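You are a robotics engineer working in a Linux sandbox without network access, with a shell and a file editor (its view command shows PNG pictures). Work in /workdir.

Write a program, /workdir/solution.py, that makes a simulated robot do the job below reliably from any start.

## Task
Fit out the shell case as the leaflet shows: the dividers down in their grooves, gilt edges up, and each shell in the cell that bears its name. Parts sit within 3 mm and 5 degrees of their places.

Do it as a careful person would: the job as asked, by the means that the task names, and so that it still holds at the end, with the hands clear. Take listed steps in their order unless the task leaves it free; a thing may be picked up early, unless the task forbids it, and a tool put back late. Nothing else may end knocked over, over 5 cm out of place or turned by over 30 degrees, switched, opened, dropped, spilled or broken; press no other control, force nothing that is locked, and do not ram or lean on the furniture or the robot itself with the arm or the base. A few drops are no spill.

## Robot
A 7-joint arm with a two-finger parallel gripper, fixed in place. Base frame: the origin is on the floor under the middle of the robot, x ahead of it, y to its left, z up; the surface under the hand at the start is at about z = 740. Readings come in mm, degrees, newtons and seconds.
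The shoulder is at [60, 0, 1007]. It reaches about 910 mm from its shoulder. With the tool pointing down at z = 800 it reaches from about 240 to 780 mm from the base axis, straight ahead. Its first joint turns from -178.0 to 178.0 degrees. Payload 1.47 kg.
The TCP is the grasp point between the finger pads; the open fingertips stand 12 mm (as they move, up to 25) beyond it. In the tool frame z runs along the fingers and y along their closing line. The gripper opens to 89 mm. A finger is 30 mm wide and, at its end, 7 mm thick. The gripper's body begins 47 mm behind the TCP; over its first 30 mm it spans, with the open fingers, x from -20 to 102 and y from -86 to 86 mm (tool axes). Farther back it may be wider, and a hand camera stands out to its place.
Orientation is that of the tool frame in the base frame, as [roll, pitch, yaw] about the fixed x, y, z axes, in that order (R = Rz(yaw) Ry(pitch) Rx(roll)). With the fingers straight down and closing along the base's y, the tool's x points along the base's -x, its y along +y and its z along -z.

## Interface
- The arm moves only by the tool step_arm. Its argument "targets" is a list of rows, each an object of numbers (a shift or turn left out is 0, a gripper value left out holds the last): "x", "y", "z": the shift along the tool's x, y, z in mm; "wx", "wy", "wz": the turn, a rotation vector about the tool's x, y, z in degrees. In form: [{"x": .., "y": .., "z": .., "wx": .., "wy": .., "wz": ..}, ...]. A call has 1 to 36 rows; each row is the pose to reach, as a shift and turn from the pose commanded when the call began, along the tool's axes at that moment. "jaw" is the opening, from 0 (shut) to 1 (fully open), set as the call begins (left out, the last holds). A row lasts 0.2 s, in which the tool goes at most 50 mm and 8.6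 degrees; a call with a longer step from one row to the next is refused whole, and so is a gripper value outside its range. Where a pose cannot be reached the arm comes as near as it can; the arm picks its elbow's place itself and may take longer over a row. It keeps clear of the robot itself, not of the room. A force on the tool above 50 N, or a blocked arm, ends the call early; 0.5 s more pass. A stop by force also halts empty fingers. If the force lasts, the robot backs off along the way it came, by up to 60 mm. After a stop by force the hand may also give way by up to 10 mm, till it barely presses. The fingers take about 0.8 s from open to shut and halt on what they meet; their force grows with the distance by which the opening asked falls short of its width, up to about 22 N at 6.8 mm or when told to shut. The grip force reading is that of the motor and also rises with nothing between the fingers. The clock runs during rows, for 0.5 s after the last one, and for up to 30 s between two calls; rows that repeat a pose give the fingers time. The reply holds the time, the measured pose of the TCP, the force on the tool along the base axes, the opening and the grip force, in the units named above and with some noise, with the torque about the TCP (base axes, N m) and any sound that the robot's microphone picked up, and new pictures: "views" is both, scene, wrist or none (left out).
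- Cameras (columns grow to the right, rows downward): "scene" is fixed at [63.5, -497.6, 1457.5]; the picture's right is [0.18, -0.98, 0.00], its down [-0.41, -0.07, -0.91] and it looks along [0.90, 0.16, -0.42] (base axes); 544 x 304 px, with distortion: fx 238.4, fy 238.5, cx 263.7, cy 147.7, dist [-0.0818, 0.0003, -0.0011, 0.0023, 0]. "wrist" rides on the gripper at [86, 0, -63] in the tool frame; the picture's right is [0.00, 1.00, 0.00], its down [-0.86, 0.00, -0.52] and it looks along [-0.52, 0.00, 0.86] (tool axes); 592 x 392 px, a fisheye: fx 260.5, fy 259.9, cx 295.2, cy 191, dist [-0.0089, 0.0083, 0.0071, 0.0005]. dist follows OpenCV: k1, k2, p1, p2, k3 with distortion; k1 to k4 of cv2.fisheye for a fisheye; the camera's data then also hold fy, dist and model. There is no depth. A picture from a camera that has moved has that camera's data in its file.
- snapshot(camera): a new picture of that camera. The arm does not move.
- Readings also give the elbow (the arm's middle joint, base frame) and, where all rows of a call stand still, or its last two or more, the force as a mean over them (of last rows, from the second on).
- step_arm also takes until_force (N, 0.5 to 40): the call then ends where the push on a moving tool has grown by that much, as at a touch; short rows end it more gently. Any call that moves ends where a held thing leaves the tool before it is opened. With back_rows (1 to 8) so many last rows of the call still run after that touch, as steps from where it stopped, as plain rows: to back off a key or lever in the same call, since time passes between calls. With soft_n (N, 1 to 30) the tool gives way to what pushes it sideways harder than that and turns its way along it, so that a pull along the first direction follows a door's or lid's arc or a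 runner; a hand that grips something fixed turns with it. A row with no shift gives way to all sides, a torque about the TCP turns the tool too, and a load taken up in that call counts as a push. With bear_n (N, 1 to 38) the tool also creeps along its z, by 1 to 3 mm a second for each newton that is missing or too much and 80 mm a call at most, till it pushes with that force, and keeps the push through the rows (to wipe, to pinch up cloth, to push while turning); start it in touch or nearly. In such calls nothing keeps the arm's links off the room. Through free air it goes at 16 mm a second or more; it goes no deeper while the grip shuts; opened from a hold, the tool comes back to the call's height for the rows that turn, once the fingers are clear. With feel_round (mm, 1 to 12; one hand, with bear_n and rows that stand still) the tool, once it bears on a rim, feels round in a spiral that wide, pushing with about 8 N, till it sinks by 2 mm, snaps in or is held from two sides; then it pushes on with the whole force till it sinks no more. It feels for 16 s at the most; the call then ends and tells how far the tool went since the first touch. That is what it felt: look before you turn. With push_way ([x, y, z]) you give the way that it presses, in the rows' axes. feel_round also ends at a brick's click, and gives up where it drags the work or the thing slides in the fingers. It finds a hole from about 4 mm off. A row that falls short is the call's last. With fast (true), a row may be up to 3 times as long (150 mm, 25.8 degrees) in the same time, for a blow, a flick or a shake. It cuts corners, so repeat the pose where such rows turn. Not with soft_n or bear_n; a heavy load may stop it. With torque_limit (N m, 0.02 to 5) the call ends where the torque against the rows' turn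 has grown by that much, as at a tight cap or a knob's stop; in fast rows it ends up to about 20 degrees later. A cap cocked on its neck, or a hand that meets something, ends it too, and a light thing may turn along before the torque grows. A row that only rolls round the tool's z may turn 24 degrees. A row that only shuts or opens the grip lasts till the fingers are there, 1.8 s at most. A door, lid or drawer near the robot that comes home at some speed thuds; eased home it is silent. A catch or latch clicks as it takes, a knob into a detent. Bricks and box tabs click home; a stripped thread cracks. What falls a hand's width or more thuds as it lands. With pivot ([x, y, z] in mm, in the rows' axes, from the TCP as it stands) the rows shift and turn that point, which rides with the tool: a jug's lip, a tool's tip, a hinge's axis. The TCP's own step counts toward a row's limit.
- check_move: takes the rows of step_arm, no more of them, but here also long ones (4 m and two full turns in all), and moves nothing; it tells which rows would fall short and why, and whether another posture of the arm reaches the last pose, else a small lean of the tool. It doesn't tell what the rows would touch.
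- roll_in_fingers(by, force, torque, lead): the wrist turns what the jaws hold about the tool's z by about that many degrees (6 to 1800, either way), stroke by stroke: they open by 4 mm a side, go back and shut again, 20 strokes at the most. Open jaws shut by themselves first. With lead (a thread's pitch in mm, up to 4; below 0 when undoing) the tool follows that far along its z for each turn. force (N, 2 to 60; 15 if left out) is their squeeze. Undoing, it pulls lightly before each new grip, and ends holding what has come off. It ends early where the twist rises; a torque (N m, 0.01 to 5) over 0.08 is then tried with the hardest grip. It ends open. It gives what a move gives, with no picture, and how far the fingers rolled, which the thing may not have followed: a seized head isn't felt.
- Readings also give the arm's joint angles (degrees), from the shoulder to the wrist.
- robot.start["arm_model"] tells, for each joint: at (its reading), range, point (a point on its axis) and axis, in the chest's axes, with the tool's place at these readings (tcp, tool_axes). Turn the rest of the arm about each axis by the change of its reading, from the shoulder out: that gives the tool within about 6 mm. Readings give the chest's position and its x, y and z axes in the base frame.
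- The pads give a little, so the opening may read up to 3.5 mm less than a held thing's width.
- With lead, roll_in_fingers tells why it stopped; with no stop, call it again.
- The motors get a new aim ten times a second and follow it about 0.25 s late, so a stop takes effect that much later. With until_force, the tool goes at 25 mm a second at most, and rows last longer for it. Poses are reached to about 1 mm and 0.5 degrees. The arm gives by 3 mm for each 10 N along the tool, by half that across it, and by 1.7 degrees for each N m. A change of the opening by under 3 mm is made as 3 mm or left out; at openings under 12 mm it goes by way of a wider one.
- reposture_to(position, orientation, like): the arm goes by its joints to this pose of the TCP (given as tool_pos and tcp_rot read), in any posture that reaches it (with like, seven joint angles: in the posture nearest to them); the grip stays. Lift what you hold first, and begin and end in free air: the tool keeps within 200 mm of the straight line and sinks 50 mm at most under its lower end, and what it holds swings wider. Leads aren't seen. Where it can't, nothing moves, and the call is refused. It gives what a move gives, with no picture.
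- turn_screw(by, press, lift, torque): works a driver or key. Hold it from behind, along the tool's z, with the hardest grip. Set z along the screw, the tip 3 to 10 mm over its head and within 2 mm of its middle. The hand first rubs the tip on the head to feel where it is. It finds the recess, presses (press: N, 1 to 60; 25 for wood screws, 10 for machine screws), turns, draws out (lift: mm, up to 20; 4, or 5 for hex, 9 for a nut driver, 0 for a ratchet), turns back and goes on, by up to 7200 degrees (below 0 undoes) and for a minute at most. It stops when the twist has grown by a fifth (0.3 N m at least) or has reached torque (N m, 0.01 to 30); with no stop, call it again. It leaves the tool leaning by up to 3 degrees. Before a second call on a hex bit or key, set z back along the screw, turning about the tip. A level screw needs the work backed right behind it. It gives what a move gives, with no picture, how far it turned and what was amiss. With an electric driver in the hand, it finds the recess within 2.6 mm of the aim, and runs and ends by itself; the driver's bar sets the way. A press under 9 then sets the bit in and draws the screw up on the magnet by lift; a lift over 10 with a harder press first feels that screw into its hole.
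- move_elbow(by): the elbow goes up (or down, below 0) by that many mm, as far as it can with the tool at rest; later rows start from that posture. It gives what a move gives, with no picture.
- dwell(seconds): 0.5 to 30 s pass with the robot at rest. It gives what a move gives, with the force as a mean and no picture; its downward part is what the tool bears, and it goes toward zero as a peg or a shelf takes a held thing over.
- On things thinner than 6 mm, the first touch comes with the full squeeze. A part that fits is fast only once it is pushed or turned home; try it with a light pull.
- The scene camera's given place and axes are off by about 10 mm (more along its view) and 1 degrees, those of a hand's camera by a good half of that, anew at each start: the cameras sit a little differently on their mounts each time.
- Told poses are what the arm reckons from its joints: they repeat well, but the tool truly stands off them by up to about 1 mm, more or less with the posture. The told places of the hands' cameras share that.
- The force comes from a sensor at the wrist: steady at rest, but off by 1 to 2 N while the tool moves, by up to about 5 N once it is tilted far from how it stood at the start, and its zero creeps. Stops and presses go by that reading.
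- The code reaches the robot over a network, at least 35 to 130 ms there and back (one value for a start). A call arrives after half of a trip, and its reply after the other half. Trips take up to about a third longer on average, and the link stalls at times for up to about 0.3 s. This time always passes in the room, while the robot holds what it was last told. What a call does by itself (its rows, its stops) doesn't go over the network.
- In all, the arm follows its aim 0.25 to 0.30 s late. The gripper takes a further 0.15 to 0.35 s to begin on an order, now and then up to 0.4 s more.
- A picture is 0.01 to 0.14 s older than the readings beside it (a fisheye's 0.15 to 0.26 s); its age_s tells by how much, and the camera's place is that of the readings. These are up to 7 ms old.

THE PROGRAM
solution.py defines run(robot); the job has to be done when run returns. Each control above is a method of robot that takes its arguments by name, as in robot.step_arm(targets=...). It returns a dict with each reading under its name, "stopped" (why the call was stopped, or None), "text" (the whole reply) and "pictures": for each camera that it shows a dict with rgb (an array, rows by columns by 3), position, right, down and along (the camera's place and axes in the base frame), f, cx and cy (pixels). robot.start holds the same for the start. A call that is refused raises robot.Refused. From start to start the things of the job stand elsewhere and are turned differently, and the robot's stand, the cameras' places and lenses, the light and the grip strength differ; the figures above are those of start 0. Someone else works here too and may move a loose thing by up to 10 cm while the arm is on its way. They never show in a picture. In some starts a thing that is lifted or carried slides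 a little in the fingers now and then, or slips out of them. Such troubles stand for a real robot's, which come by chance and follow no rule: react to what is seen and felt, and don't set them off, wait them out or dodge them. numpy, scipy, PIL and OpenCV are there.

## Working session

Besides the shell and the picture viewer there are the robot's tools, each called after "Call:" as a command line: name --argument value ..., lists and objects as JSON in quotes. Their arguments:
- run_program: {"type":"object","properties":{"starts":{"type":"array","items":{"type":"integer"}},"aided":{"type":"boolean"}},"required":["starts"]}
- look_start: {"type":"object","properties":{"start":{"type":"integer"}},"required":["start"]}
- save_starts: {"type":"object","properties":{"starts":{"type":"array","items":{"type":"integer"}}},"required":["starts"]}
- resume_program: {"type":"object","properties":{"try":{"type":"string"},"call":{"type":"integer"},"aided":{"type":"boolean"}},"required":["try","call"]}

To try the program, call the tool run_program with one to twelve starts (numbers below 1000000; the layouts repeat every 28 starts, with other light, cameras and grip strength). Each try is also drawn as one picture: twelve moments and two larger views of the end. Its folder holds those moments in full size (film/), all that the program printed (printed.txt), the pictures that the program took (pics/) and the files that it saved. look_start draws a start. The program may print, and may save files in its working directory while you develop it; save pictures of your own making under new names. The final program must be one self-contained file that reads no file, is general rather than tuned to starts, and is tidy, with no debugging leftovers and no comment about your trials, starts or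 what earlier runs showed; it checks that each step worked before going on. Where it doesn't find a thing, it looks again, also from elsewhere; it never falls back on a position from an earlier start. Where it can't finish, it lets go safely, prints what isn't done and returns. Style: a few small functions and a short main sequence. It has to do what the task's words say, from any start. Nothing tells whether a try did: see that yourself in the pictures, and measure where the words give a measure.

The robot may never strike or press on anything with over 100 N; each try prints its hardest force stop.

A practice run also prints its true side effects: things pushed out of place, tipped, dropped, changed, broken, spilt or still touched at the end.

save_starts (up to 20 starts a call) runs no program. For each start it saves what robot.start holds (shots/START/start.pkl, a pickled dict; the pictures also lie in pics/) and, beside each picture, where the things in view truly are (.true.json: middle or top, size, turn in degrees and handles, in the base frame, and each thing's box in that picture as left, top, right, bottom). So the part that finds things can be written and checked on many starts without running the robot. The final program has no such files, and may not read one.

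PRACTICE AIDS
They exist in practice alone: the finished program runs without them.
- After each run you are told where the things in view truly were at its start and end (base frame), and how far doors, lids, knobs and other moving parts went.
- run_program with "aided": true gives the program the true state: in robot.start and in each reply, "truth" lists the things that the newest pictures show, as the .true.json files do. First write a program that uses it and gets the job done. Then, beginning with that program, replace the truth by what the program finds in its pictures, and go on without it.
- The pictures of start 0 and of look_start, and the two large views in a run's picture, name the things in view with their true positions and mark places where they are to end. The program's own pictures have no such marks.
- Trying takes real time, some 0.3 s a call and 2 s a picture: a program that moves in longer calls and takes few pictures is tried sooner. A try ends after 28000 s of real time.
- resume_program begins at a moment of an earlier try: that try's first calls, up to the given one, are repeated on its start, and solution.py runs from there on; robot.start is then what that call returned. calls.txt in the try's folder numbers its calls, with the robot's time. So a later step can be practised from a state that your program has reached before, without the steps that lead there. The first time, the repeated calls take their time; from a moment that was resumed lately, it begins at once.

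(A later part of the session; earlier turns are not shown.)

```bash
cd /workdir && cat src/a_core.py src/b_fit.py
```

```text
"""Fit out the shell case: long dividers, short dividers, then the nine shells.

Lengths are in mm and angles in degrees. A pose is [x, y, z, yaw, pitch, roll]; for the tool,
yaw is the heading of its camera side, and pitch and roll lean the fingers ahead and to the left.
"""
import itertools

import cv2
import numpy as np
from scipy import ndimage, optimize
from scipy.spatial.transform import Rotation

TABLE = 740.0
SHOULDER = np.array([60.0, 0.0, 1007.0])
FULL_GAP = 89.0
TEAL = np.float32([86, 130, 130])
UP = np.array([0.0, 0.0, 1.0, 0.0, 0.0, 0.0])


class Trouble(Exception):
    """A step did not work as planned."""


# ---------------------------------------------------------------- geometry

def wrap(angle, period=360.0):
    return (angle + period / 2) % period - period / 2


def heading(angle):
    return np.array([np.cos(np.radians(angle)), np.sin(np.radians(angle))])


def bearing(vector):
    return np.degrees(np.arctan2(vector[1], vector[0]))


def azimuth(point):
    return bearing(point[:2] - SHOULDER[:2])


def distance(a, b):
    return np.hypot(a[0] - b[0], a[1] - b[1])


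def unit(vectors):
    return vectors / np.linalg.norm(vectors, axis=-1, keepdims=True)


def pose_of(x, y, z, yaw=0.0, pitch=0.0, roll=0.0):
    return np.array([x, y, z, yaw, pitch, roll], float)


def axes(pose):
    return Rotation.from_euler("ZYX", [pose[3], -pose[4], pose[5]], degrees=True).as_matrix()


def tool_axes(pose):
    return axes(pose) * [1, -1, -1]


def to_world(pose, points):
    return np.asarray(points) @ axes(pose).T + pose[:3]


def to_local(pose, points):
    return (np.asarray(points) - pose[:3]) @ axes(pose)


def pose_from(position, frame, near=0.0):
    """The pose with these axes; of the yaws that are full turns apart, the one nearest to near."""
    yaw, pitch, roll = Rotation.from_matrix(frame).as_euler("ZYX", degrees=True)
    return pose_of(*position, near + wrap(yaw - near), -pitch, roll)


def compose(a, b):
    """The pose b, given in the frame a, as a pose in the frame that a is given in."""
    return pose_from(to_world(a, b[:3]), axes(a) @ axes(b), a[3] + b[3])


def inverse(pose):
    return pose_from(to_local(pose, np.zeros(3)), axes(pose).T, -pose[3])


def relative(frame, pose):
    return compose(inverse(frame), pose)


def moved(pose, ahead=0.0, left=0.0, up=0.0, turn=0.0):
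    """The pose shifted level along and across its heading, raised and turned."""
    shift = ahead * heading(pose[3]) + left * heading(pose[3] + 90)
    return pose + pose_of(*shift, up, turn)


def turned_about(pose, pivot, angle):
    return compose(pose_of(*pivot[:2], 0, angle), pose - pose_of(*pivot[:2], 0))


def aligned(pose, yaw):
    """The pose, or the same turned end for end, whichever heads nearer to the yaw."""
    return moved(pose, turn=yaw + wrap(pose[3] - yaw, 180) - pose[3])


def unwound(pose):
    """The same tool pose, with the yaw that keeps the last joint nearest to its middle."""
    return pose + pose_of(0, 0, 0, azimuth(pose) + wrap(pose[3] - azimuth(pose)) - pose[3])


def tip_length(gap):
    """How far the fingertips stand beyond the TCP; they swing on links of 55 mm."""
    return np.sqrt(55.0 ** 2 - ((gap - 18) / 2) ** 2) - 29.7


def reachable(pose, spare=0.0):
    """Whether the arm takes this tool pose, elbow up and clear of its limits, with some to spare."""
    frame = tool_axes(pose)
    fingers = frame[:, 2]
    flange = pose[:3] - 247 * fingers - SHOULDER
    forearm = unit(flange)
    for _ in range(4):
        offset = unit(forearm - (forearm @ fingers) * fingers)
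        wrist = flange - 76 * offset
        span, out = np.linalg.norm(wrist), np.hypot(*wrist[:2])
        bend = np.arccos(np.clip((span ** 2 + 351.2 ** 2 - 297.7 ** 2) / (702.4 * span), -1, 1))
        slope = np.arctan2(wrist[2], out) - bend - np.radians(12.7)
        forearm = np.r_[wrist[:2] / out * np.cos(slope), np.sin(slope)]
    near = azimuth(pose) - pose[3]
    last_joint = near + wrap(-bearing(offset @ frame) - near)
    return (span < 642 - spare and out > 115 + spare and abs(last_joint) < 162
            and forearm @ fingers < np.cos(np.radians(14 + spare)) and offset @ flange > 0)


# ---------------------------------------------------------------- pictures

def balanced(rgb):
    """The picture with its exposure and colour cast evened out on the teal table."""
    red, green, blue = rgb.transpose(2, 0, 1)
    table = (green > 40) & (green > 1.2 * red) & (np.abs(blue - green) < 0.14 * green)
    return rgb * TEAL / np.median(rgb[table], axis=0) if table.sum() > 2000 else rgb


class View:
    """A picture of the hand camera; mount is the camera's pose in the tool's frame."""

    def __init__(self, reply, mount):
        self.data = reply["pictures"]["wrist"]
        self.rgb = balanced(self.data["rgb"].astype(np.float32))
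        self.tool, self.gap = measured_pose(reply), reply["finger_gap"]
        self.remount(mount)

    def remount(self, mount):
        camera = compose(self.tool, mount)
        self.mount, self.position, self.frame = mount, camera[:3], axes(camera)

    def project(self, points):
        local = (points - self.position) @ self.frame
        radius = np.hypot(local[..., 0], local[..., 1]) + 1e-9
        angle = np.arctan2(radius, local[..., 2])
        scale = angle * np.polyval([*self.data["dist"][::-1], 1], angle ** 2) / radius
        focal, middle = [self.data["f"], self.data["fy"]], [self.data["cx"], self.data["cy"]]
        return local[..., :2] * scale[..., None] * focal + middle

    def sees(self, points):
        """Which points lie inside the picture and not behind the hand."""
        pixels = self.project(points)
        height, width = self.rgb.shape[:2]
        inside = (pixels[..., 1] > 3) & (pixels[..., 1] < height - 45)
        inside &= np.hypot(pixels[..., 0] - width / 2, pixels[..., 1] - height / 2) < 0.47 * width
        eye = to_local(self.tool, self.position)
        ray = to_local(self.tool, points) - eye
        for front in (17.0, -17.0):
            part = (front - eye[0]) / np.minimum(ray[..., :1], -1e-6)
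            hit = eye + ray * part
            side, above_tip = np.abs(hit[..., 1]) - self.gap / 2, hit[..., 2] + tip_length(self.gap)
            inside &= ~((part[..., 0] < 1) & (above_tip > -3) & (side > -5)
                        & (side < np.where(above_tip > 36, 60, 16)))
        return inside

    def colours(self, points):
        return sample(self.rgb, self.project(points))


def sample(image, pixels):
    pixels = pixels.astype(np.float32)
    return cv2.remap(image, pixels[..., 0], pixels[..., 1], cv2.INTER_LINEAR)


def grid(pose, half_x, half_y, step):
    """A raster of points in the pose's plane; columns run along its x, rows along its y."""
    x, y = np.meshgrid(np.arange(-half_x, half_x + step / 2, step),
                       np.arange(-half_y, half_y + step / 2, step))
    return to_world(pose, np.dstack([x, y, 0 * x]))


# ---------------------------------------------------------------- the arm

def measured_pose(reply):
    frame = Rotation.from_euler("xyz", reply["tcp_rot"], degrees=True).as_matrix() * [1, -1, -1]
    place = np.array(reply["tool_pos"])
    return pose_from(place, frame, azimuth(place) - reply["joint angles"][6])


def told_mount(reply):
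    camera = reply["pictures"]["wrist"]
    frame = np.array([camera[key] for key in ("right", "down", "along")]).T
    return relative(measured_pose(reply), pose_from(camera["position"], frame))


class Arm:
    """Moves the tool to poses in the base frame; aim is the pose last commanded."""

    def __init__(self, robot):
        self.robot, self.reply = robot, robot.start
        self.aim, self.mount = self.pose, told_mount(self.reply)

    @property
    def pose(self):
        return measured_pose(self.reply)

    @property
    def gap(self):
        return self.reply["finger_gap"]

    @property
    def force(self):
        return np.array(self.reply["force"])

    @property
    def holding(self):
        return self.gap > 3 and self.reply["grip_force"] > 8

    def follow(self, poses, **options):
        """Run the poses as the rows of one call. True if the call was stopped early."""
        frame, rows = tool_axes(self.aim), []
        for pose in poses:
            turn = Rotation.from_matrix(frame.T @ tool_axes(pose)).as_rotvec(degrees=True)
            shift = (pose - self.aim)[:3] @ frame
            rows.append(dict(zip(("x", "y", "z", "wx", "wy", "wz"), np.r_[shift, turn].tolist())))
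        self.reply = self.robot.step_arm(targets=rows, **options)
        stopped = self.reply["stopped"] is not None
        way = np.concatenate([np.linspace(*row, 50) for row in zip([self.aim, *poses], poses)])
        self.aim = way[np.linalg.norm(way - self.pose, axis=1).argmin() if stopped else -1]
        if np.any(np.abs(self.pose - self.aim) > [6, 6, 6, 3, 3, 3]):
            self.aim, stopped = self.pose, True
        return stopped

    def slide(self, goal, step=40.0, **options):
        """Go straight to the goal, by at most step a row. True if stopped on the way."""
        change = goal - self.aim
        count = max(np.linalg.norm(change[:3]) / step, np.abs(change[3:]).sum() / 8, 1)
        poses = np.linspace(self.aim, goal, int(np.ceil(count)) + 1)[1:]
        return any(self.follow(poses[i:i + 20], **options) for i in range(0, len(poses), 20))

    def go(self, goal, step=40.0, **options):
        if self.slide(goal, step, **options):
            raise Trouble(f"the arm stopped on its way: {self.reply['stopped']}")

    def feel_down(self, goal, beyond, force=3.0):
        """Come down on the goal, or up to beyond it. Gives how far over it something was met."""
        for height, step in ((5, 3), (-beyond, 1.5)):
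            if self.aim[2] > goal[2] + height:
                if self.slide(goal + height * UP, step, until_force=force):
                    break
        return self.pose[2] - goal[2]

    def open_to(self, gap, pose=None):
        poses = [self.aim if pose is None else pose] * 2
        self.follow(poses, jaw=float(np.clip(gap / FULL_GAP, 0, 1)))

    def straighten(self):
        """Take the present pose anew with the elbow up, in line with the shoulder and the hand."""
        way = azimuth(self.aim)
        like = [way, 10, 0, 120, 0, 50, wrap(way - self.aim[3])]
        try:
            self.reply = self.robot.reposture_to(position=self.reply["tool_pos"],
                                                 orientation=self.reply["tcp_rot"],
                                                 like=np.float64(like).tolist())
        except self.robot.Refused:
            return
        self.aim = self.pose

    def look(self):
        self.follow([self.aim] * 2, views="wrist")
        return View(self.reply, self.mount)


# ---------------------------------------------------------------- finding things by colour

def tint(rgb):
    """Red over green, blue over green and brightness, all as logarithms."""
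    red, green, blue = np.moveaxis(np.log(rgb + 12), -1, 0)
    return np.stack([red - green, blue - green, (red + green + blue) / 3], axis=-1)


def paint(usual, spread):
    """A function that tells how like this tint a colour is, from 0 to 1."""
    return lambda rgb: np.exp(-0.5 * np.sum(((tint(rgb) - usual) / spread) ** 2, axis=-1))


CLOTH = paint((-0.38, 0.00, 4.8), (0.12, 0.08, 1.0))
FELT = paint((-0.37, 0.29, 4.8), (0.16, 0.11, 1.0))
ROSEWOOD = paint((0.42, -0.15, 4.2), (0.22, 0.12, 0.7))
PAPER = paint((-0.03, -0.02, 5.3), (0.10, 0.08, 0.5))


def gold(rgb):
    return np.clip((np.minimum(rgb[..., 0], rgb[..., 1]) - rgb[..., 2] - 40) / 50, 0, 1)


def patch(half_x, half_y, x=0.0, y=0.0, step=2.0):
    return grid(pose_of(x, y, 0), half_x, half_y, step).reshape(-1, 3)


def border(half_x, half_y):
    return np.concatenate([patch(half_x, 0, y=side * half_y) for side in (-1, 1)]
                          + [patch(0, half_y, x=side * half_x) for side in (-1, 1)])


def search(view, pattern, area, half, step, turns, allowed=None):
    """Where in the area a pattern of (paint, weight, spots) shows best; gives score and pose."""
    margin = int(max(np.linalg.norm(spots, axis=1).max() for *_, spots in pattern) / step) + 1
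    points = grid(area, half[0] + margin * step, half[1] + margin * step, step)
    colours, seen = view.colours(points), view.sees(points)
    maps = {like: np.float32(like(colours) * seen) for like in {part[0] for part in pattern}}
    middles = points[margin:-margin, margin:-margin]
    wanted = 1 if allowed is None else allowed(middles)
    found = []
    for turn in turns:
        kernels = {like: np.zeros((2 * margin + 1,) * 2, np.float32) for like in maps}
        for like, weight, spots in pattern:
            cells = np.rint(to_world(pose_of(0, 0, 0, turn), spots) / step).astype(int) + margin
            np.add.at(kernels[like], (cells[:, 1], cells[:, 0]), weight / len(spots))
        scores = wanted * sum(cv2.matchTemplate(maps[p], kernels[p], cv2.TM_CCORR) for p in maps)
        best = np.unravel_index(scores.argmax(), scores.shape)
        found.append((scores[best], pose_of(*middles[best], area[3] + turn)))
    return best_of(found)


def best_of(scored):
    return max(scored, key=lambda item: item[0])


# ---------------------------------------------------------------- measuring things by their edges

def edge(start, end, across, channel, spacing=4.0):
    """Rows of [point, direction, across, channel]; the colour channel rises across the edge."""
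    start, end = np.array(start, float), np.array(end, float)
    points = np.linspace(start, end, max(int(np.linalg.norm(end - start) / spacing) + 1, 3))
    return np.array([[point, unit(end - start), across, channel] for point in points])


def trace(view, pose, edges, reach):
    """Look within reach (pixels) of each edge point; gives edges, pixels found and normals."""
    points = to_world(pose, edges[:, 0])
    pixels = view.project(points)
    along, across = (view.project(points + edges[:, i] @ axes(pose).T) - pixels for i in (1, 2))
    normals = unit(along)[:, ::-1] * [1, -1]
    normals *= np.sign(np.sum(normals * across, axis=1, keepdims=True))
    steps = np.arange(-reach - 3, reach + 3.1, 0.5)
    lines = pixels[:, None] + normals[:, None] * steps[:, None]
    profiles = np.einsum("nkc,nc->nk", sample(view.rgb, lines), edges[:, 3])
    rise = ndimage.gaussian_filter1d(profiles, 1.8, order=1)[:, 5:-5]
    peak = rise[:, 1:-1].argmax(axis=1) + 1
    before, top, after = (rise[np.arange(len(peak)), peak + i] for i in (-1, 0, 1))
    found = view.sees(points) & (top > 1.2) & (top >= np.maximum(before, after))
    shift = steps[peak + 5] + 0.25 * (before - after) / np.minimum(before - 2 * top + after, -1e-6)
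    return edges[found], (pixels + normals * shift[:, None])[found], normals[found]


def fit(views, model, pose, freedom, reaches=(14, 6, 3), loose_mount=False):
    """Fit the model's edges to the views; gives the share that fits, and the pose.

    Freedom is how far each value of the pose may be off, along the pose's own axes. The share is
    the smaller of those for edges that face along x and along y.
    """
    scale = np.r_[freedom, np.array([6, 6, 8, 1, 1, 1]) * loose_mount]
    mount, change = views[0].mount, np.zeros(12)

    def placed(change):
        for view in views:
            view.remount(compose(mount, (change * scale)[6:]))
        return compose(pose, (change * scale)[:6])

    def misses(place):
        return np.concatenate([
            np.sum((view.project(to_world(place, found[:, 0])) - pixels) * normals, axis=1)
            for view, (found, pixels, normals) in zip(views, traces)])

    def count(edges):
        return np.bincount(np.abs(edges[:, 2, :2]).argmax(axis=1), minlength=2)

    place = pose
    for reach in reaches:
        edges = [model(to_local(place, view.position)) for view in views]
        traces = [trace(view, place, rows, reach) for view, rows in zip(views, edges)]
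        change = optimize.least_squares(lambda c: np.r_[misses(placed(c)) * 6 / reach, c], change,
                                        loss="soft_l1" if reach > 4 else "cauchy", xtol=1e-4).x
        place = placed(change)
    in_view = sum(count(e[view.sees(to_world(place, e[:, 0]))]) for view, e in zip(views, edges))
    fitting = count(np.concatenate([found for found, *_ in traces])[np.abs(misses(place)) < 1])
    return (fitting / np.maximum(in_view, 3)).min(), place
```

```bash
cd /workdir && cat src/c_case.py src/d_div.py
```

```text
# ---------------------------------------------------------------- the case and the leaflet

RIM, FLOOR = 774.0, 746.7
OUTSIDE, INSIDE = np.array([130.0, 112.0]), np.array([118.0, 100.0])
CELL = np.array([81.0, 69.0])
WHOLE_TABLE = pose_of(560, 80, RIM), (340, 660)
GILT = (0.5, 0.5, -1)
LEVEL = np.array([10, 10, 0, 3, 0, 0])
CASE = [(FELT, 0.4, patch(96, 78, step=6)), (ROSEWOOD, 0.4, border(124, 106)),
        (CLOTH, 0.2, border(146, 128))]
LEAFLET = [(PAPER, 0.6, patch(2, 204, x=6)), (CLOTH, 0.4, patch(4, 204, x=-9)),
           (PAPER, -0.1, patch(2, 8, 6, 224)), (PAPER, -0.1, patch(2, 8, 6, -224))]


def case_edges(eye, divided=False):
    """The outline of the case as seen from eye (origin on the rim), and its floor or gilt grid."""
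    edges = []
    for axis, side in itertools.product((0, 1), (-1, 1)):
        out, along = np.eye(3)[axis] * side, np.eye(3)[1 - axis]
        beyond, length = eye @ out - OUTSIDE[axis], INSIDE[1 - axis] - 8
        lines = [(OUTSIDE[axis], RIM if beyond < 0 else TABLE, -length, length, (-1, 1, 0))]
        if divided:
            pitch = CELL[1 - axis]
            lines += [(CELL[axis] / 2 - 3 * face, RIM, middle - pitch / 2 + 8, middle + pitch / 2 - 8,
                       face * np.array(GILT)) for face in (-1, 1) for middle in (-pitch, 0, pitch)]
        else:
            lines += [(INSIDE[axis], FLOOR if beyond < -12 else RIM, -length, length, (1, 0, -1))]
        for offset, height, start, end, channel in lines:
            middle = out * offset + [0, 0, height - RIM]
            edges.append(edge(middle + start * along, middle + end * along, out, channel))
    return np.concatenate(edges)


def label_score(view, case):
    """How white the strips are where the names stand, if the case reads this way round."""
    strips = np.stack([patch(100, 3, y=row * CELL[1] + 25) for row in (-1, 0)])
    points = to_world(case - (RIM - FLOOR) * UP, strips)
    return np.sum(PAPER(view.colours(points)) * view.sees(points))


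def spot_case(view):
    score, case = search(view, CASE, *WHOLE_TABLE, 5, range(0, 180, 4))
    return case if score > 0.4 else None


def spot_leaflet(view):
    """The middle of the leaflet's lower front edge, heading into the leaflet."""
    score, foot = search(view, LEAFLET, pose_of(820, 100, TABLE), (150, 450), 3, range(-30, 31, 2))
    return foot if score > 0.72 else None


# ---------------------------------------------------------------- keeping clear

def box(pose, half_x, half_y, height):
    """An obstacle that stands on the table: the pose of its middle, and its half sizes."""
    return pose_of(*pose[:2], TABLE + height / 2, pose[3]), np.array([half_x, half_y, height / 2])


def hand_points(gap):
    """Points on the fingers, their links, the hand's body and its camera, in the tool's frame."""
    tip, inner = -tip_length(gap), gap / 2
    blocks = [(np.linspace(-15, 15, 7), [inner, inner + 7], tip + np.arange(0, 37, 4)),
              ([-8, -3, 3, 8], [inner + 13.8], tip + np.arange(8, 37, 4)),
              ([-15, 0, 15], [inner + 14, inner + 24], [tip + 40]),
              ([-20, 0, 20], [0, inner + 20, inner + 42], [47, 85]),
              ([-40, 40], [0, 40], [80, 160, 240]), ([70, 104], [0, 22], [45, 85]),
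              ([-85], [0, 25], [110, 190])]
    half = np.array([point for block in blocks for point in itertools.product(*block)])
    return np.r_[half, half * [1, -1, 1]]


def clearance(pose, gap, obstacles):
    """How near the hand comes to any of the obstacles; below zero it runs into one."""
    points, nearest = to_world(pose, hand_points(gap)), np.inf
    for middle, half in obstacles:
        beyond = np.abs(to_local(middle, points)) - half
        gaps = np.linalg.norm(np.maximum(beyond, 0), axis=1) + np.minimum(beyond.max(axis=1), 0)
        nearest = min(nearest, gaps.min())
    return nearest


def walls(case, divided=True):
    """The case's walls, and its dividers, as obstacles."""
    lines = [(124, 0, 6, 112), (0, 106, 130, 6), *[(40.5, 0, 3, 100), (0, 34.5, 118, 3)] * divided]
    return [box(moved(case, x * side, y * side), half_x, half_y, RIM - TABLE)
            for x, y, half_x, half_y in lines for side in (-1, 1)]


def leaning_face(foot):
    """The leaflet as an obstacle, with some room to spare."""
    face = compose(foot + pose_of(0, 0, 0, 0, -25), pose_of(90, 0, 150))
    return face, np.array([100.0, 222.0, 170.0])


# ---------------------------------------------------------------- looking around

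CRUISE = 850.0
SWERVES = sorted(itertools.product((0, 30, -30, 60, -60, -100, -150), (0, 0.5, 1)),
                 key=lambda swerve: abs(swerve[0]) + 140 * swerve[1])
STATIONS = [pose_of(*(SHOULDER[:2] + out * heading(way)), z, way, pitch)
            for way, out, z, pitch in ((45, 540, 990, 33), (10, 540, 990, 33), (-25, 540, 990, 33),
                                       (-40, 400, 980, 0), (0, 400, 980, 0), (40, 400, 980, 0))]


class Bench:
    """The arm, and where things were last seen."""

    def __init__(self, robot):
        self.arm = Arm(robot)
        self.case = self.leaflet = self.rack = self.taken_at = None
        self.rack_turn, self.divided = 0, False
        self.shells = {}

    def allows(self, pose, gap=FULL_GAP, spare=0.0):
        return reachable(pose, spare) and (
            self.leaflet is None or clearance(pose, gap, [leaning_face(self.leaflet)]) > 0)

    def route(self, start, goal):
        """Poses by way of which the tool crosses over: straight, swerving, or leaning less."""
        steps = np.linspace(0, 1, 6)[1:, None]
        for spare, (out, upright), part in itertools.product((8, 0), SWERVES, (0.25, 0)):
            vias = [start + t * (goal - start) for t in (part, 1 - part)]
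            vias = [via + pose_of(*out * heading(azimuth(via)), 2 * upright * via[4], 0,
                                  -upright * via[4]) for via in vias]
            legs = [(start, vias[0], 0), (*vias, spare), (goal, vias[1], 0)]
            if all(self.allows(pose, self.arm.gap, margin)
                   for a, b, margin in legs for pose in a + steps * (b - a)):
                return vias if out or upright else []
        return []

    def travel(self, goal, height):
        """Rise to the height, cross over, and go on to the goal."""
        arm = self.arm
        ends = [np.r_[p[:2], max(p[2], height), p[3:]] for p in (arm.aim, goal)]
        for pose in (ends[0], *self.route(*ends), ends[1], goal):
            if np.abs(pose - arm.aim).max() > 0.05:
                arm.go(pose)
        arm.aim = arm.aim + 0.3 * (arm.pose - arm.aim)

    def look_from(self, pose):
        arm = self.arm
        joints = arm.reply["joint angles"]
        if not arm.holding and (abs(joints[2]) > 50 or joints[5] < 0):
            way = azimuth(arm.aim)
            arm.slide(np.r_[arm.aim[:2], max(arm.aim[2], CRUISE), arm.aim[3:]])
            arm.slide(pose_of(*(SHOULDER[:2] + 420 * heading(way)), 960, way))
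            arm.straighten()
        self.travel(pose, CRUISE)
        return self.arm.look()

    def look_down(self, target, height, pitches=(25, 33, 15, 5), yaws=None):
        """Look with the camera at this height straight over the target, or as near as it gets."""
        yaws = azimuth(target) + np.array([0, 40, -40, 80, -80]) if yaws is None else yaws
        for back, yaw, pitch in itertools.product(range(0, 301, 20), yaws, pitches):
            pose = unwound(pose_of(*target[:2], TABLE + height, yaw, pitch))
            pose[:3] -= axes(pose) @ [86, 0, 63] + np.r_[back * heading(azimuth(target)), 0]
            if pose[2] > RIM + 35 and self.allows(pose):
                return self.look_from(pose)
        raise Trouble("there is no place to look from")

    def seek(self, what, spot, near=None, views=()):
        """Try spot on the views at hand, from over the last known place, then from all around."""
        close = (self.look_down(near, 260) for _ in range(near is not None))
        for view in itertools.chain(views, close, map(self.look_from, STATIONS)):
            found = spot(view)
            if found is not None:
                return found
        raise Trouble(f"{what} is not to be seen")


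def calibrate(bench):
    """Look at the case from all sides, for its place and the true mounting of the camera."""
    for _ in range(4):
        rough = bench.seek("the case", spot_case, bench.case, [bench.look_down(bench.case, 250)])
        views = [bench.look_down(rough, 250)]
        for turn, height, back in ((-120, 900, 10), (-120, 835, 25), (0, 835, 25), (0, 920, 0),
                                   (120, 900, 10), (120, 835, 25)):
            pose = moved(pose_of(*rough[:2], height, azimuth(rough) + turn), -back)
            if bench.allows(pose):
                views.append(bench.look_from(pose))
        share, case = fit(views, case_edges, rough, LEVEL, (20, 10, 5, 3), loose_mount=True)
        bench.case = max((case, moved(case, turn=180)), key=lambda c: label_score(views[0], c))
        if share > 0.8:
            bench.arm.mount = views[0].mount
            return
    raise Trouble("the case cannot be measured")


def sees_case(bench, view):
    """Measure the case anew in this view. False if it is not where it was."""
    share, case = fit([view], lambda eye: case_edges(eye, bench.divided), bench.case, LEVEL)
    if share > 0.5:
        bench.case = case
    return share > 0.5


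def find_case(bench):
    """Look down on the case and measure it, wherever it stands now."""
    for _ in range(3):
        view = bench.look_down(bench.case, 230)
        if sees_case(bench, view):
            return view
        bench.case = aligned(bench.seek("the case", spot_case, bench.case, [view]), bench.case[3])
    raise Trouble("the case cannot be measured")


def in_case(case, points, margin=0):
    return np.all(np.abs(to_local(case, points)[..., :2]) < OUTSIDE + margin, axis=-1)


def close_on(bench, gap, what):
    """Close the fingers to this gap, and check that they hold something."""
    bench.taken_at = bench.arm.aim
    bench.arm.open_to(gap)
    if not bench.arm.holding:
        raise Trouble(f"the fingers did not get {what}")


def withdraw(arm):
    arm.slide(np.r_[arm.aim[:2], max(arm.aim[2], RIM + 40), arm.aim[3:]], 12)


def let_go(bench):
    """Set down whatever is held where it was taken from, and lift the hand clear."""
    arm = bench.arm
    try:
        if arm.holding:
            if distance(arm.aim, bench.taken_at) > 3:
                bench.travel(bench.taken_at + 50 * UP, CRUISE)
            arm.feel_down(bench.taken_at, 2)
    except Trouble:
        arm.feel_down(np.r_[arm.aim[:2], TABLE, arm.aim[3:]], 0)
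    if arm.holding:
        arm.open_to(arm.gap + 5)
    withdraw(arm)


# ---------------------------------------------------------------- the dividers

HALF_LENGTH = {"long": 122.5, "short": 104.5}
GROOVES = [("long", pose_of(0, 34.5, 0)), ("long", pose_of(0, -34.5, 0)),
           ("short", pose_of(40.5, 0, 0, 90)), ("short", pose_of(-40.5, 0, 0, 90))]
DIVIDER_GAP, SLOT_PITCH = 28.0, 48.0


def divider_pattern(kind):
    half = HALF_LENGTH[kind]
    pattern = [(gold, 0.6, patch(half, 0))]
    for side in (-1, 1):
        pattern += [(gold, -0.3, patch(half, 0, y=9 * side)),
                    (gold, 0.2, patch(6, 0, x=(half - 9) * side)),
                    (gold, -0.2, patch(6, 1, x=(half + 10) * side))]
    return pattern


def divider_edges(kind):
    """The outline of the gilt edge, which the notches cut into three on a long divider."""
    half = HALF_LENGTH[kind]
    edges = []
    for start, end in np.reshape([-half, *[-44, -37, 37, 44] * (kind == "long"), half], (-1, 2)):
        edges += [edge((start + 3, y, 0), (end - 3, y, 0), (0, -y / 3, 0), GILT) for y in (-3, 3)]
        edges += [edge((x, -1, 0), (x, 1, 0), (inward, 0, 0), GILT)
                  for x, inward in ((start, 1), (end, -1))]
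    return lambda eye: np.concatenate(edges)


def measure_divider(view, kind, near):
    """The pose of the middle of the gilt edge, if a divider of this kind stands near there."""
    score, rough = search(view, divider_pattern(kind), near, (30, 12), 1.5, np.arange(-3, 3.1, 0.75))
    for start in (rough, near) * int(score > 0.25):
        share, pose = fit([view], divider_edges(kind), start, LEVEL, (8, 5, 3))
        if share > 0.7:
            return pose
    return None


def spot_rack(view, case):
    """Roughly the pose of one of the dividers that stand outside the case."""
    score, line = search(view, divider_pattern("short"), *WHOLE_TABLE, 3, range(0, 180, 2),
                         lambda points: ~in_case(case, points))
    return line if score > 0.35 else None


def racked_dividers(bench, count):
    """The kinds and poses of the dividers in the rack, from the nearest to the farthest."""
    found = []
    for height in (240, 290, 200):
        line = bench.seek("the rack", lambda view: spot_rack(view, bench.case), bench.rack)
        view, found = bench.look_down(line, height), []
        line = search(view, divider_pattern("short"), line, (30, 24), 2, range(-8, 9))[1]
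        for slot in range(-3, 4):
            for kind in HALF_LENGTH:
                pose = measure_divider(view, kind, moved(line, left=SLOT_PITCH * slot))
                if pose is not None and not in_case(bench.case, pose[:3]):
                    found.append((kind, pose))
                    break
        if len(found) >= count:
            break
    if found:
        bench.rack = np.mean([pose for _, pose in found], axis=0)
    return sorted(found, key=lambda item: distance(item[1], SHOULDER))


def divider_grips():
    """Tool poses in a divider's frame, the handiest first."""
    grips = []
    for offset, pitch in itertools.product((13, 6, 0, -8, -20, -30, -45, -60), range(0, 41, 5)):
        lean = pose_of(offset, 0, -23 if offset > -50 else -17, 0, pitch)
        grip = compose(lean + 15 * np.sin(np.radians(pitch)) * UP, tip_length(6) * UP)
        grips.append((abs(pitch - 24) + abs(offset - 13 + pitch / 3), grip))
    return [grip for _, grip in sorted(grips, key=lambda item: item[0])]


def gripping_pose(bench, divider, grip, obstacles=()):
    """A tool pose that holds the divider so, from either end, with room to lift it; or None."""
    poses = [unwound(compose(moved(divider, turn=turn), grip)) for turn in (0, 180)]
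    for pose in sorted(poses, key=lambda pose: abs(pose[3] - azimuth(pose))):
        if bench.allows(pose) and bench.allows(pose + 60 * UP) and clearance(pose, 14, obstacles) > 2:
            return pose
    return None


def seating_pose(bench, kind, groove, grip):
    around = walls(bench.case, False) + walls(bench.case)[6:] * (kind == "short")
    return gripping_pose(bench, compose(bench.case, groove), grip, around)


def plan_divider(bench, kind, divider, groove):
    """A grip that suits both where the divider stands and its groove; or None."""
    return next((grip for grip in divider_grips() if gripping_pose(bench, divider, grip) is not None
                 and seating_pose(bench, kind, groove, grip) is not None), None)


def grip_divider(bench, kind, divider, grip, pose):
    """Measure the divider once more from just over the tool pose, and take hold of it."""
    arm = bench.arm
    arm.open_to(50)
    divider = measure_divider(bench.look_from(pose + 60 * UP), kind, divider)
    if divider is None:
        raise Trouble(f"the {kind} divider is no longer where it was")
    pose = compose(aligned(divider, pose[3]), grip)
    arm.open_to(DIVIDER_GAP)
    arm.go(pose + 30 * UP)
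    arm.go(pose, 3, until_force=5)
    close_on(bench, 0, f"the {kind} divider")


def turn_rack(bench, handle, angles):
    """Turn the rack on the spot, by the first of the angles that suits, holding a short divider."""
    side = np.sign(to_local(handle, bench.rack_middle[:3])[1])
    middle = moved(handle, left=1.5 * SLOT_PITCH * side)
    for angle, grip in itertools.product(angles, divider_grips()):
        start = gripping_pose(bench, handle, grip)
        turns = np.linspace(0, angle, 20)
        if start is not None and all(bench.allows(turned_about(start, middle, t)) for t in turns):
            grip_divider(bench, "short", handle, grip, start)
            stopped = bench.arm.follow([turned_about(bench.arm.aim, middle, t) for t in turns[1:]],
                                       until_force=12)
            bench.rack_turn += bench.arm.aim[3] - bench.taken_at[3]
            bench.arm.open_to(DIVIDER_GAP)
            withdraw(bench.arm)
            if not stopped:
                return
            break
    raise Trouble("the rack cannot be turned")


def fetch_divider(bench, kind, groove, left):
    """Take the farthest divider of this kind out of the rack, which holds so many; gives the grip.

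    A rack that is partly out of reach is turned, and turned back before the last one is taken.
    """
    for _ in range(4):
        racked = racked_dividers(bench, left)
        divider = next((pose for name, pose in racked[::-1] if name == kind), None)
        if divider is None:
            raise Trouble(f"there is no {kind} divider in the rack")
        if len(racked) == len(GROOVES):
            bench.rack_middle = bench.rack
        grip = plan_divider(bench, kind, divider, groove)
        if len(racked) == 1 and abs(bench.rack_turn) > 8:
            turn_rack(bench, divider, [-bench.rack_turn])
        elif grip is None:
            turn_rack(bench, racked[0][1], [
                angle for angle in sorted(range(-90, 91, 10), key=abs)[1:] if all(
                    plan_divider(bench, name, turned_about(pose, bench.rack_middle, angle * share),
                                 groove) is not None
                    for name, pose in racked for share in (0.65, 1))])
        else:
            grip_divider(bench, kind, divider, grip, gripping_pose(bench, divider, grip))
            return grip
    raise Trouble(f"the {kind} divider is out of reach")


def aim_divider(bench, kind, groove, grip):
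    """Bring the held divider just over its groove; gives the tool pose that seats it."""
    arm, held = bench.arm, inverse(grip)
    for _ in range(3):
        pose = seating_pose(bench, kind, groove, grip)
        if pose is None:
            break
        bench.travel(pose + 45 * UP, RIM + 55)
        view = arm.look()
        if not sees_case(bench, view):
            find_case(bench)
            continue
        divider = fit([view], divider_edges(kind), compose(view.tool, held), [4, 2, 0, 1, 0, 0],
                      (10, 5, 3))[1]
        held = relative(view.tool, divider)
        dbg('held', compose(grip, held), arm.gap)
        pose = compose(aligned(compose(bench.case, groove), pose[3]), inverse(held))
        arm.go(pose + 33 * UP, 10)
        return pose
    raise Trouble(f"the {kind} divider cannot be brought over its groove")


def lower_divider(arm, seat):
    """Lower the divider into its groove, trying a little to each side where it catches."""
    for shift in ((0, 0), (0, 0), (0, 0.8), (0, -0.8), (1.2, 0), (-1.2, 0), (1.2, 0.8), (-1.2, -0.8),
                  (1.2, -0.8), (-1.2, 0.8), (0, 1.6), (0, -1.6), (2.5, 0), (-2.5, 0)):
        pose = moved(seat, *shift)
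        arm.slide(pose + (min(arm.aim[2] - seat[2], 33)) * UP)
        height = arm.feel_down(pose, 1.5, 5)
        dbg('  lower', shift, round(height, 1), arm.reply['force'], arm.reply['ft_torque'])
        if not arm.holding:
            break
        if height < 5:
            return
        arm.slide(arm.aim + 2 * UP)
    raise Trouble("the divider does not go into its groove")


def pressed_home(bench, kind, groove):
    """Press on the gilt edge with shut fingers. True if it is level with the rim."""
    arm = bench.arm
    seats = (seating_pose(bench, kind, groove, grip) for grip in divider_grips())
    seat = next((seat for seat in seats if seat is not None), None)
    if seat is None:
        raise Trouble(f"the {kind} divider is out of reach in the case")
    touch = seat + (RIM - to_world(seat, [-15, 0, -tip_length(0)])[2]) * UP
    arm.open_to(0)
    bench.travel(touch + 15 * UP, CRUISE)
    height = arm.feel_down(touch, 5, 8)
    withdraw(arm)
    dbg('pressed', round(height, 1))
    return abs(height) < 2


def fit_divider(bench, index):
    """Set a divider into its groove, until it is seen and felt to be down in it."""
    kind, groove = GROOVES[index]
    arm = bench.arm
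    for _ in range(4):
        arm.open_to(FULL_GAP)
        divider = measure_divider(find_case(bench), kind, compose(bench.case, groove))
        if divider is None:
            grip = fetch_divider(bench, kind, groove, len(GROOVES) - index)
        elif distance(divider, compose(bench.case, groove)) < 2.5 and pressed_home(bench, kind, groove):
            dbg('seated', compose(inverse(compose(bench.case, groove)), divider))
            return
        else:
            grip = plan_divider(bench, kind, divider, groove)
            grip_divider(bench, kind, divider, grip, gripping_pose(bench, divider, grip))
        arm.go(arm.aim + 15 * UP, 5)
        arm.go(arm.aim + 35 * UP, 15)
        lower_divider(arm, aim_divider(bench, kind, groove, grip))
        arm.open_to(14)
        withdraw(arm)
    raise Trouble(f"the {kind} divider is not down in its groove")
```

```bash
cd /workdir && cat src/e_shellsee.py
```

```text
# ---------------------------------------------------------------- the shells

def arc(half_x, half_y, angles, x=0.0, y=0.0):
    return heading(np.array(angles)).T * [half_x, half_y] + [x, y]


def mirrored(*half):
    return np.r_[half, np.array(half[::-1]) * [1, -1]]


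def fivefold(*points):
    return np.concatenate([np.array(points) @ [heading(a), heading(a + 90)] for a in range(0, 360, 72)])


class Shell:
    """A kind of shell, in the frame in which the leaflet shows it.

    Level is the height of its outline. Where the outline fits in several turns, the light marks
    (or dark ones, with a contrast of -1) tell them apart.
    """

    def __init__(self, name, cell, colour, height, level, outline, turns=1, marks=(), contrast=1):
        self.name, self.cell, self.height, self.level = name, CELL * cell, height, level
        self.turns, self.marks, self.contrast = turns, np.array(marks), contrast
        self.colour = np.float32(colour)
        ring = np.r_[outline, outline[:1]]
        along = np.r_[0, np.cumsum(np.linalg.norm(np.diff(ring, axis=0), axis=1))]
        steps = np.linspace(0, along[-1], 80, endpoint=False)
        self.outline = np.c_[tuple(np.interp(steps, along, ring[:, i]) for i in (0, 1)) + (0 * steps,)]
        self.inward = unit(np.cross(UP[:3], np.gradient(self.outline, axis=0)))
        self.inward *= -np.sign(np.sum(self.inward * self.outline))
        length, width = np.ptp(self.outline[:, :2], axis=0)
        self.slender, self.wide = length > 1.3 * width, width > 48
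        self.holds = (0, 180) if self.slender else (90, 270)
        self.waist = -13 if name == "turret" else -99
        self.hover = min(level - 3.5, 2.5) if level > 3 else -0.8
        self.paint = paint(tint(self.colour), (0.12 + 0.2 * (name == "starfish"), 0.13, 0.6))

    def pattern(self, like):
        body = np.concatenate([self.outline * size for size in (0.3, 0.55, 0.7, 0.85)])
        return [(like, 1, body), (like, -0.7, self.outline - 4 * self.inward)]

    def against(self, ground):
        """A function that tells the shell (1) from this ground (0), in light or shadow."""
        way = unit(self.colour - (self.colour @ unit(ground)) * unit(ground))
        full = min(0.7 * unit(self.colour) @ way, 0.28)
        return lambda rgb: np.clip(rgb @ way / (np.linalg.norm(rgb, axis=-1) + 20) / full, 0, 1)


ROUND = range(0, 360, 10)
SHELLS = [
    Shell("scallop", (-1, 1), (220, 148, 160), 15, 2, mirrored(
        (24.3, 14.7), (18, 15), (15.3, 13), (2, 27.3), (-6, 26.8), (-13.7, 23.3), (-20.2, 16.3),
        (-23.7, 8), (-24.5, 1))[:, ::-1]),
    Shell("whelk", (0, 1), (205, 142, 80), 27, 13, mirrored(
        (-29.3, 0.7), (-12, 6.7), (3.5, 14), (12.5, 15), (16, 11), (20, 10), (29.3, 0.5))),
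    Shell("cockle", (1, 1), (165, 149, 111), 19, 3, arc(21.9, 23.9, ROUND), 360, np.concatenate(
        [arc(21.8 * f, 23.9 * f, np.arange(3, 360, 12), y=10.7 * (1 - f))
         for f in np.arange(0.35, 0.83, 0.05)])),
    Shell("cowrie", (-1, 0), (88, 58, 44), 20, 8, mirrored(
        (-23.7, 3), (-21, 8.5), (-15.3, 12.7), (-7, 15.3), (2, 15), (13.3, 12), (19.3, 8), (23.8, 2)),
        2, [(-19.3, 5.3), (8.5, 9), (8.4, 0), (-15.2, 6.7), (13.8, 7.1), (-1.9, 6.5), (-7.9, -1.9)]),
    Shell("starfish", (0, 0), (155, 42, 32), 14, 3, fivefold((27.5, 0), (21.3, 4), (10.2, 7.4), (10.4, 19)),
          5, [(-13.9, 11.6), (14.1, 0.4), (4.5, -8.1), (-12.4, 5.8), (8.2, -1.9), (-0.7, 8.1), (8.8, -16.4)]),
    Shell("moon snail", (1, 0), (160, 176, 190), 21, 6, arc(19.9, 19.9, ROUND), 360, np.r_[
        arc(15.2, 15.2, range(86, 168, 4)), arc(10.1, 10.1, range(232, 360, 8), x=1.9)], -1),
    Shell("turret", (-1, -1), (210, 203, 128), 18, 9, mirrored(
        (-31.5, 1), (-30.3, 3.3), (-26.5, 5.3), (-23.5, 9.3), (-20.5, 10.3), (18, 3.5), (31.5, 0.7))),
    Shell("urchin", (0, -1), (135, 172, 128), 22, 8, arc(20.9, 20.9, ROUND), 360, np.r_[
        fivefold(*np.concatenate([arc(r, r, (3, 21)) for r in (11, 15)])),
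        [(14.9, 11.1), (-0.7, -18.9), (18.4, -3.7), (1.6, 7.7), (-5.1, -17.2), (11.7, -6.9),
         (-14.4, -7.2), (7, 11.6)]]),
    Shell("olive", (1, -1), (122, 100, 165), 20, 10, mirrored(
        (-25.8, 1), (-24.3, 3.7), (-16.7, 8), (-3.5, 10.5), (8, 11), (15.7, 9), (18.5, 5), (25.8, 0.5))),
]


def settle(view, shell, solid, pose):
    """Lay the outline evenly on the edge of the solid patch; gives the share that fits, and pose."""
    soft = cv2.GaussianBlur(solid(view.colours(grid(pose, 44, 44, 0.5))), (0, 0), 2.6)

    def misses(change):
        places = (to_world(pose_of(*change[:2], 0, change[2]), shell.outline)[:, 1::-1] + 44) * 2
        return np.r_[ndimage.map_coordinates(soft, places.T, order=1) - 0.6 - change[3], change / 50]

    best = optimize.least_squares(misses, np.zeros(4), loss="cauchy", f_scale=0.12)
    even = (np.abs(best.fun[:-4]) < 0.17).mean() * (abs(best.x[3]) < 0.36)
    return even, moved(pose, *best.x[:2], turn=best.x[2])


def turn_by_marks(view, shell, pose):
    """Of the turns that the outline allows, the one in which the shell's marks show best."""
    dome = grid(np.zeros(6), 32, 32, 0.25)
    bulge = 1 - np.sum((dome[..., :2] / shell.outline[:, :2].max(axis=0)) ** 2, axis=-1)
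    dome[..., 2] = (shell.height - shell.level) * np.sqrt(np.maximum(bulge, 0))
    shade = np.log(view.colours(to_world(pose, dome))[..., 1] + 12)
    detail = cv2.GaussianBlur(shade, (0, 0), 1.5) - cv2.GaussianBlur(shade, (0, 0), 8)
    turns = np.arange(0, 360, 360 / shell.turns)
    marks = np.stack([shell.marks @ [heading(turn), heading(turn + 90)] for turn in turns])
    scores = [shell.contrast * sample(detail, (marks + shift[:2] + 32) * 4).mean(axis=1)
              for shift in patch(0.3, 0.3, step=0.3)]
    return moved(pose, turn=turns[np.max(scores, axis=0).argmax()])


def measure_shell(view, shell, near, reach=16):
    """The shell's pose, if it lies near there; near is at the height of what it lies on."""
    score, pose = search(view, shell.pattern(shell.paint), near + shell.level * UP, (reach, reach),
                         2, range(0, 360, 15))
    around = view.colours(grid(pose, 36, 36, 3)).reshape(-1, 3)
    solid = shell.against(np.average(around, axis=0, weights=CLOTH(around) + FELT(around) + 1e-9))
    rims = [(solid, side, shell.outline + 1.5 * side * shell.inward) for side in (1, -1)]
    pose = search(view, shell.pattern(solid) + rims, pose, (10, 10), 0.5, range(0, 360, 4))[1]
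    share, pose = settle(view, shell, solid, pose)
    if shell.turns > 1:
        pose = turn_by_marks(view, shell, pose)
    return score, share, pose - shell.level * UP


def spot_shell(view, shell, allowed=None):
    pattern = shell.pattern(shell.paint) + [(CLOTH, 0.5, border(38, 38))]
    area, half = WHOLE_TABLE
    return search(view, pattern, area - 25 * UP, half, 3, range(0, 360 // shell.turns, 20), allowed)
```

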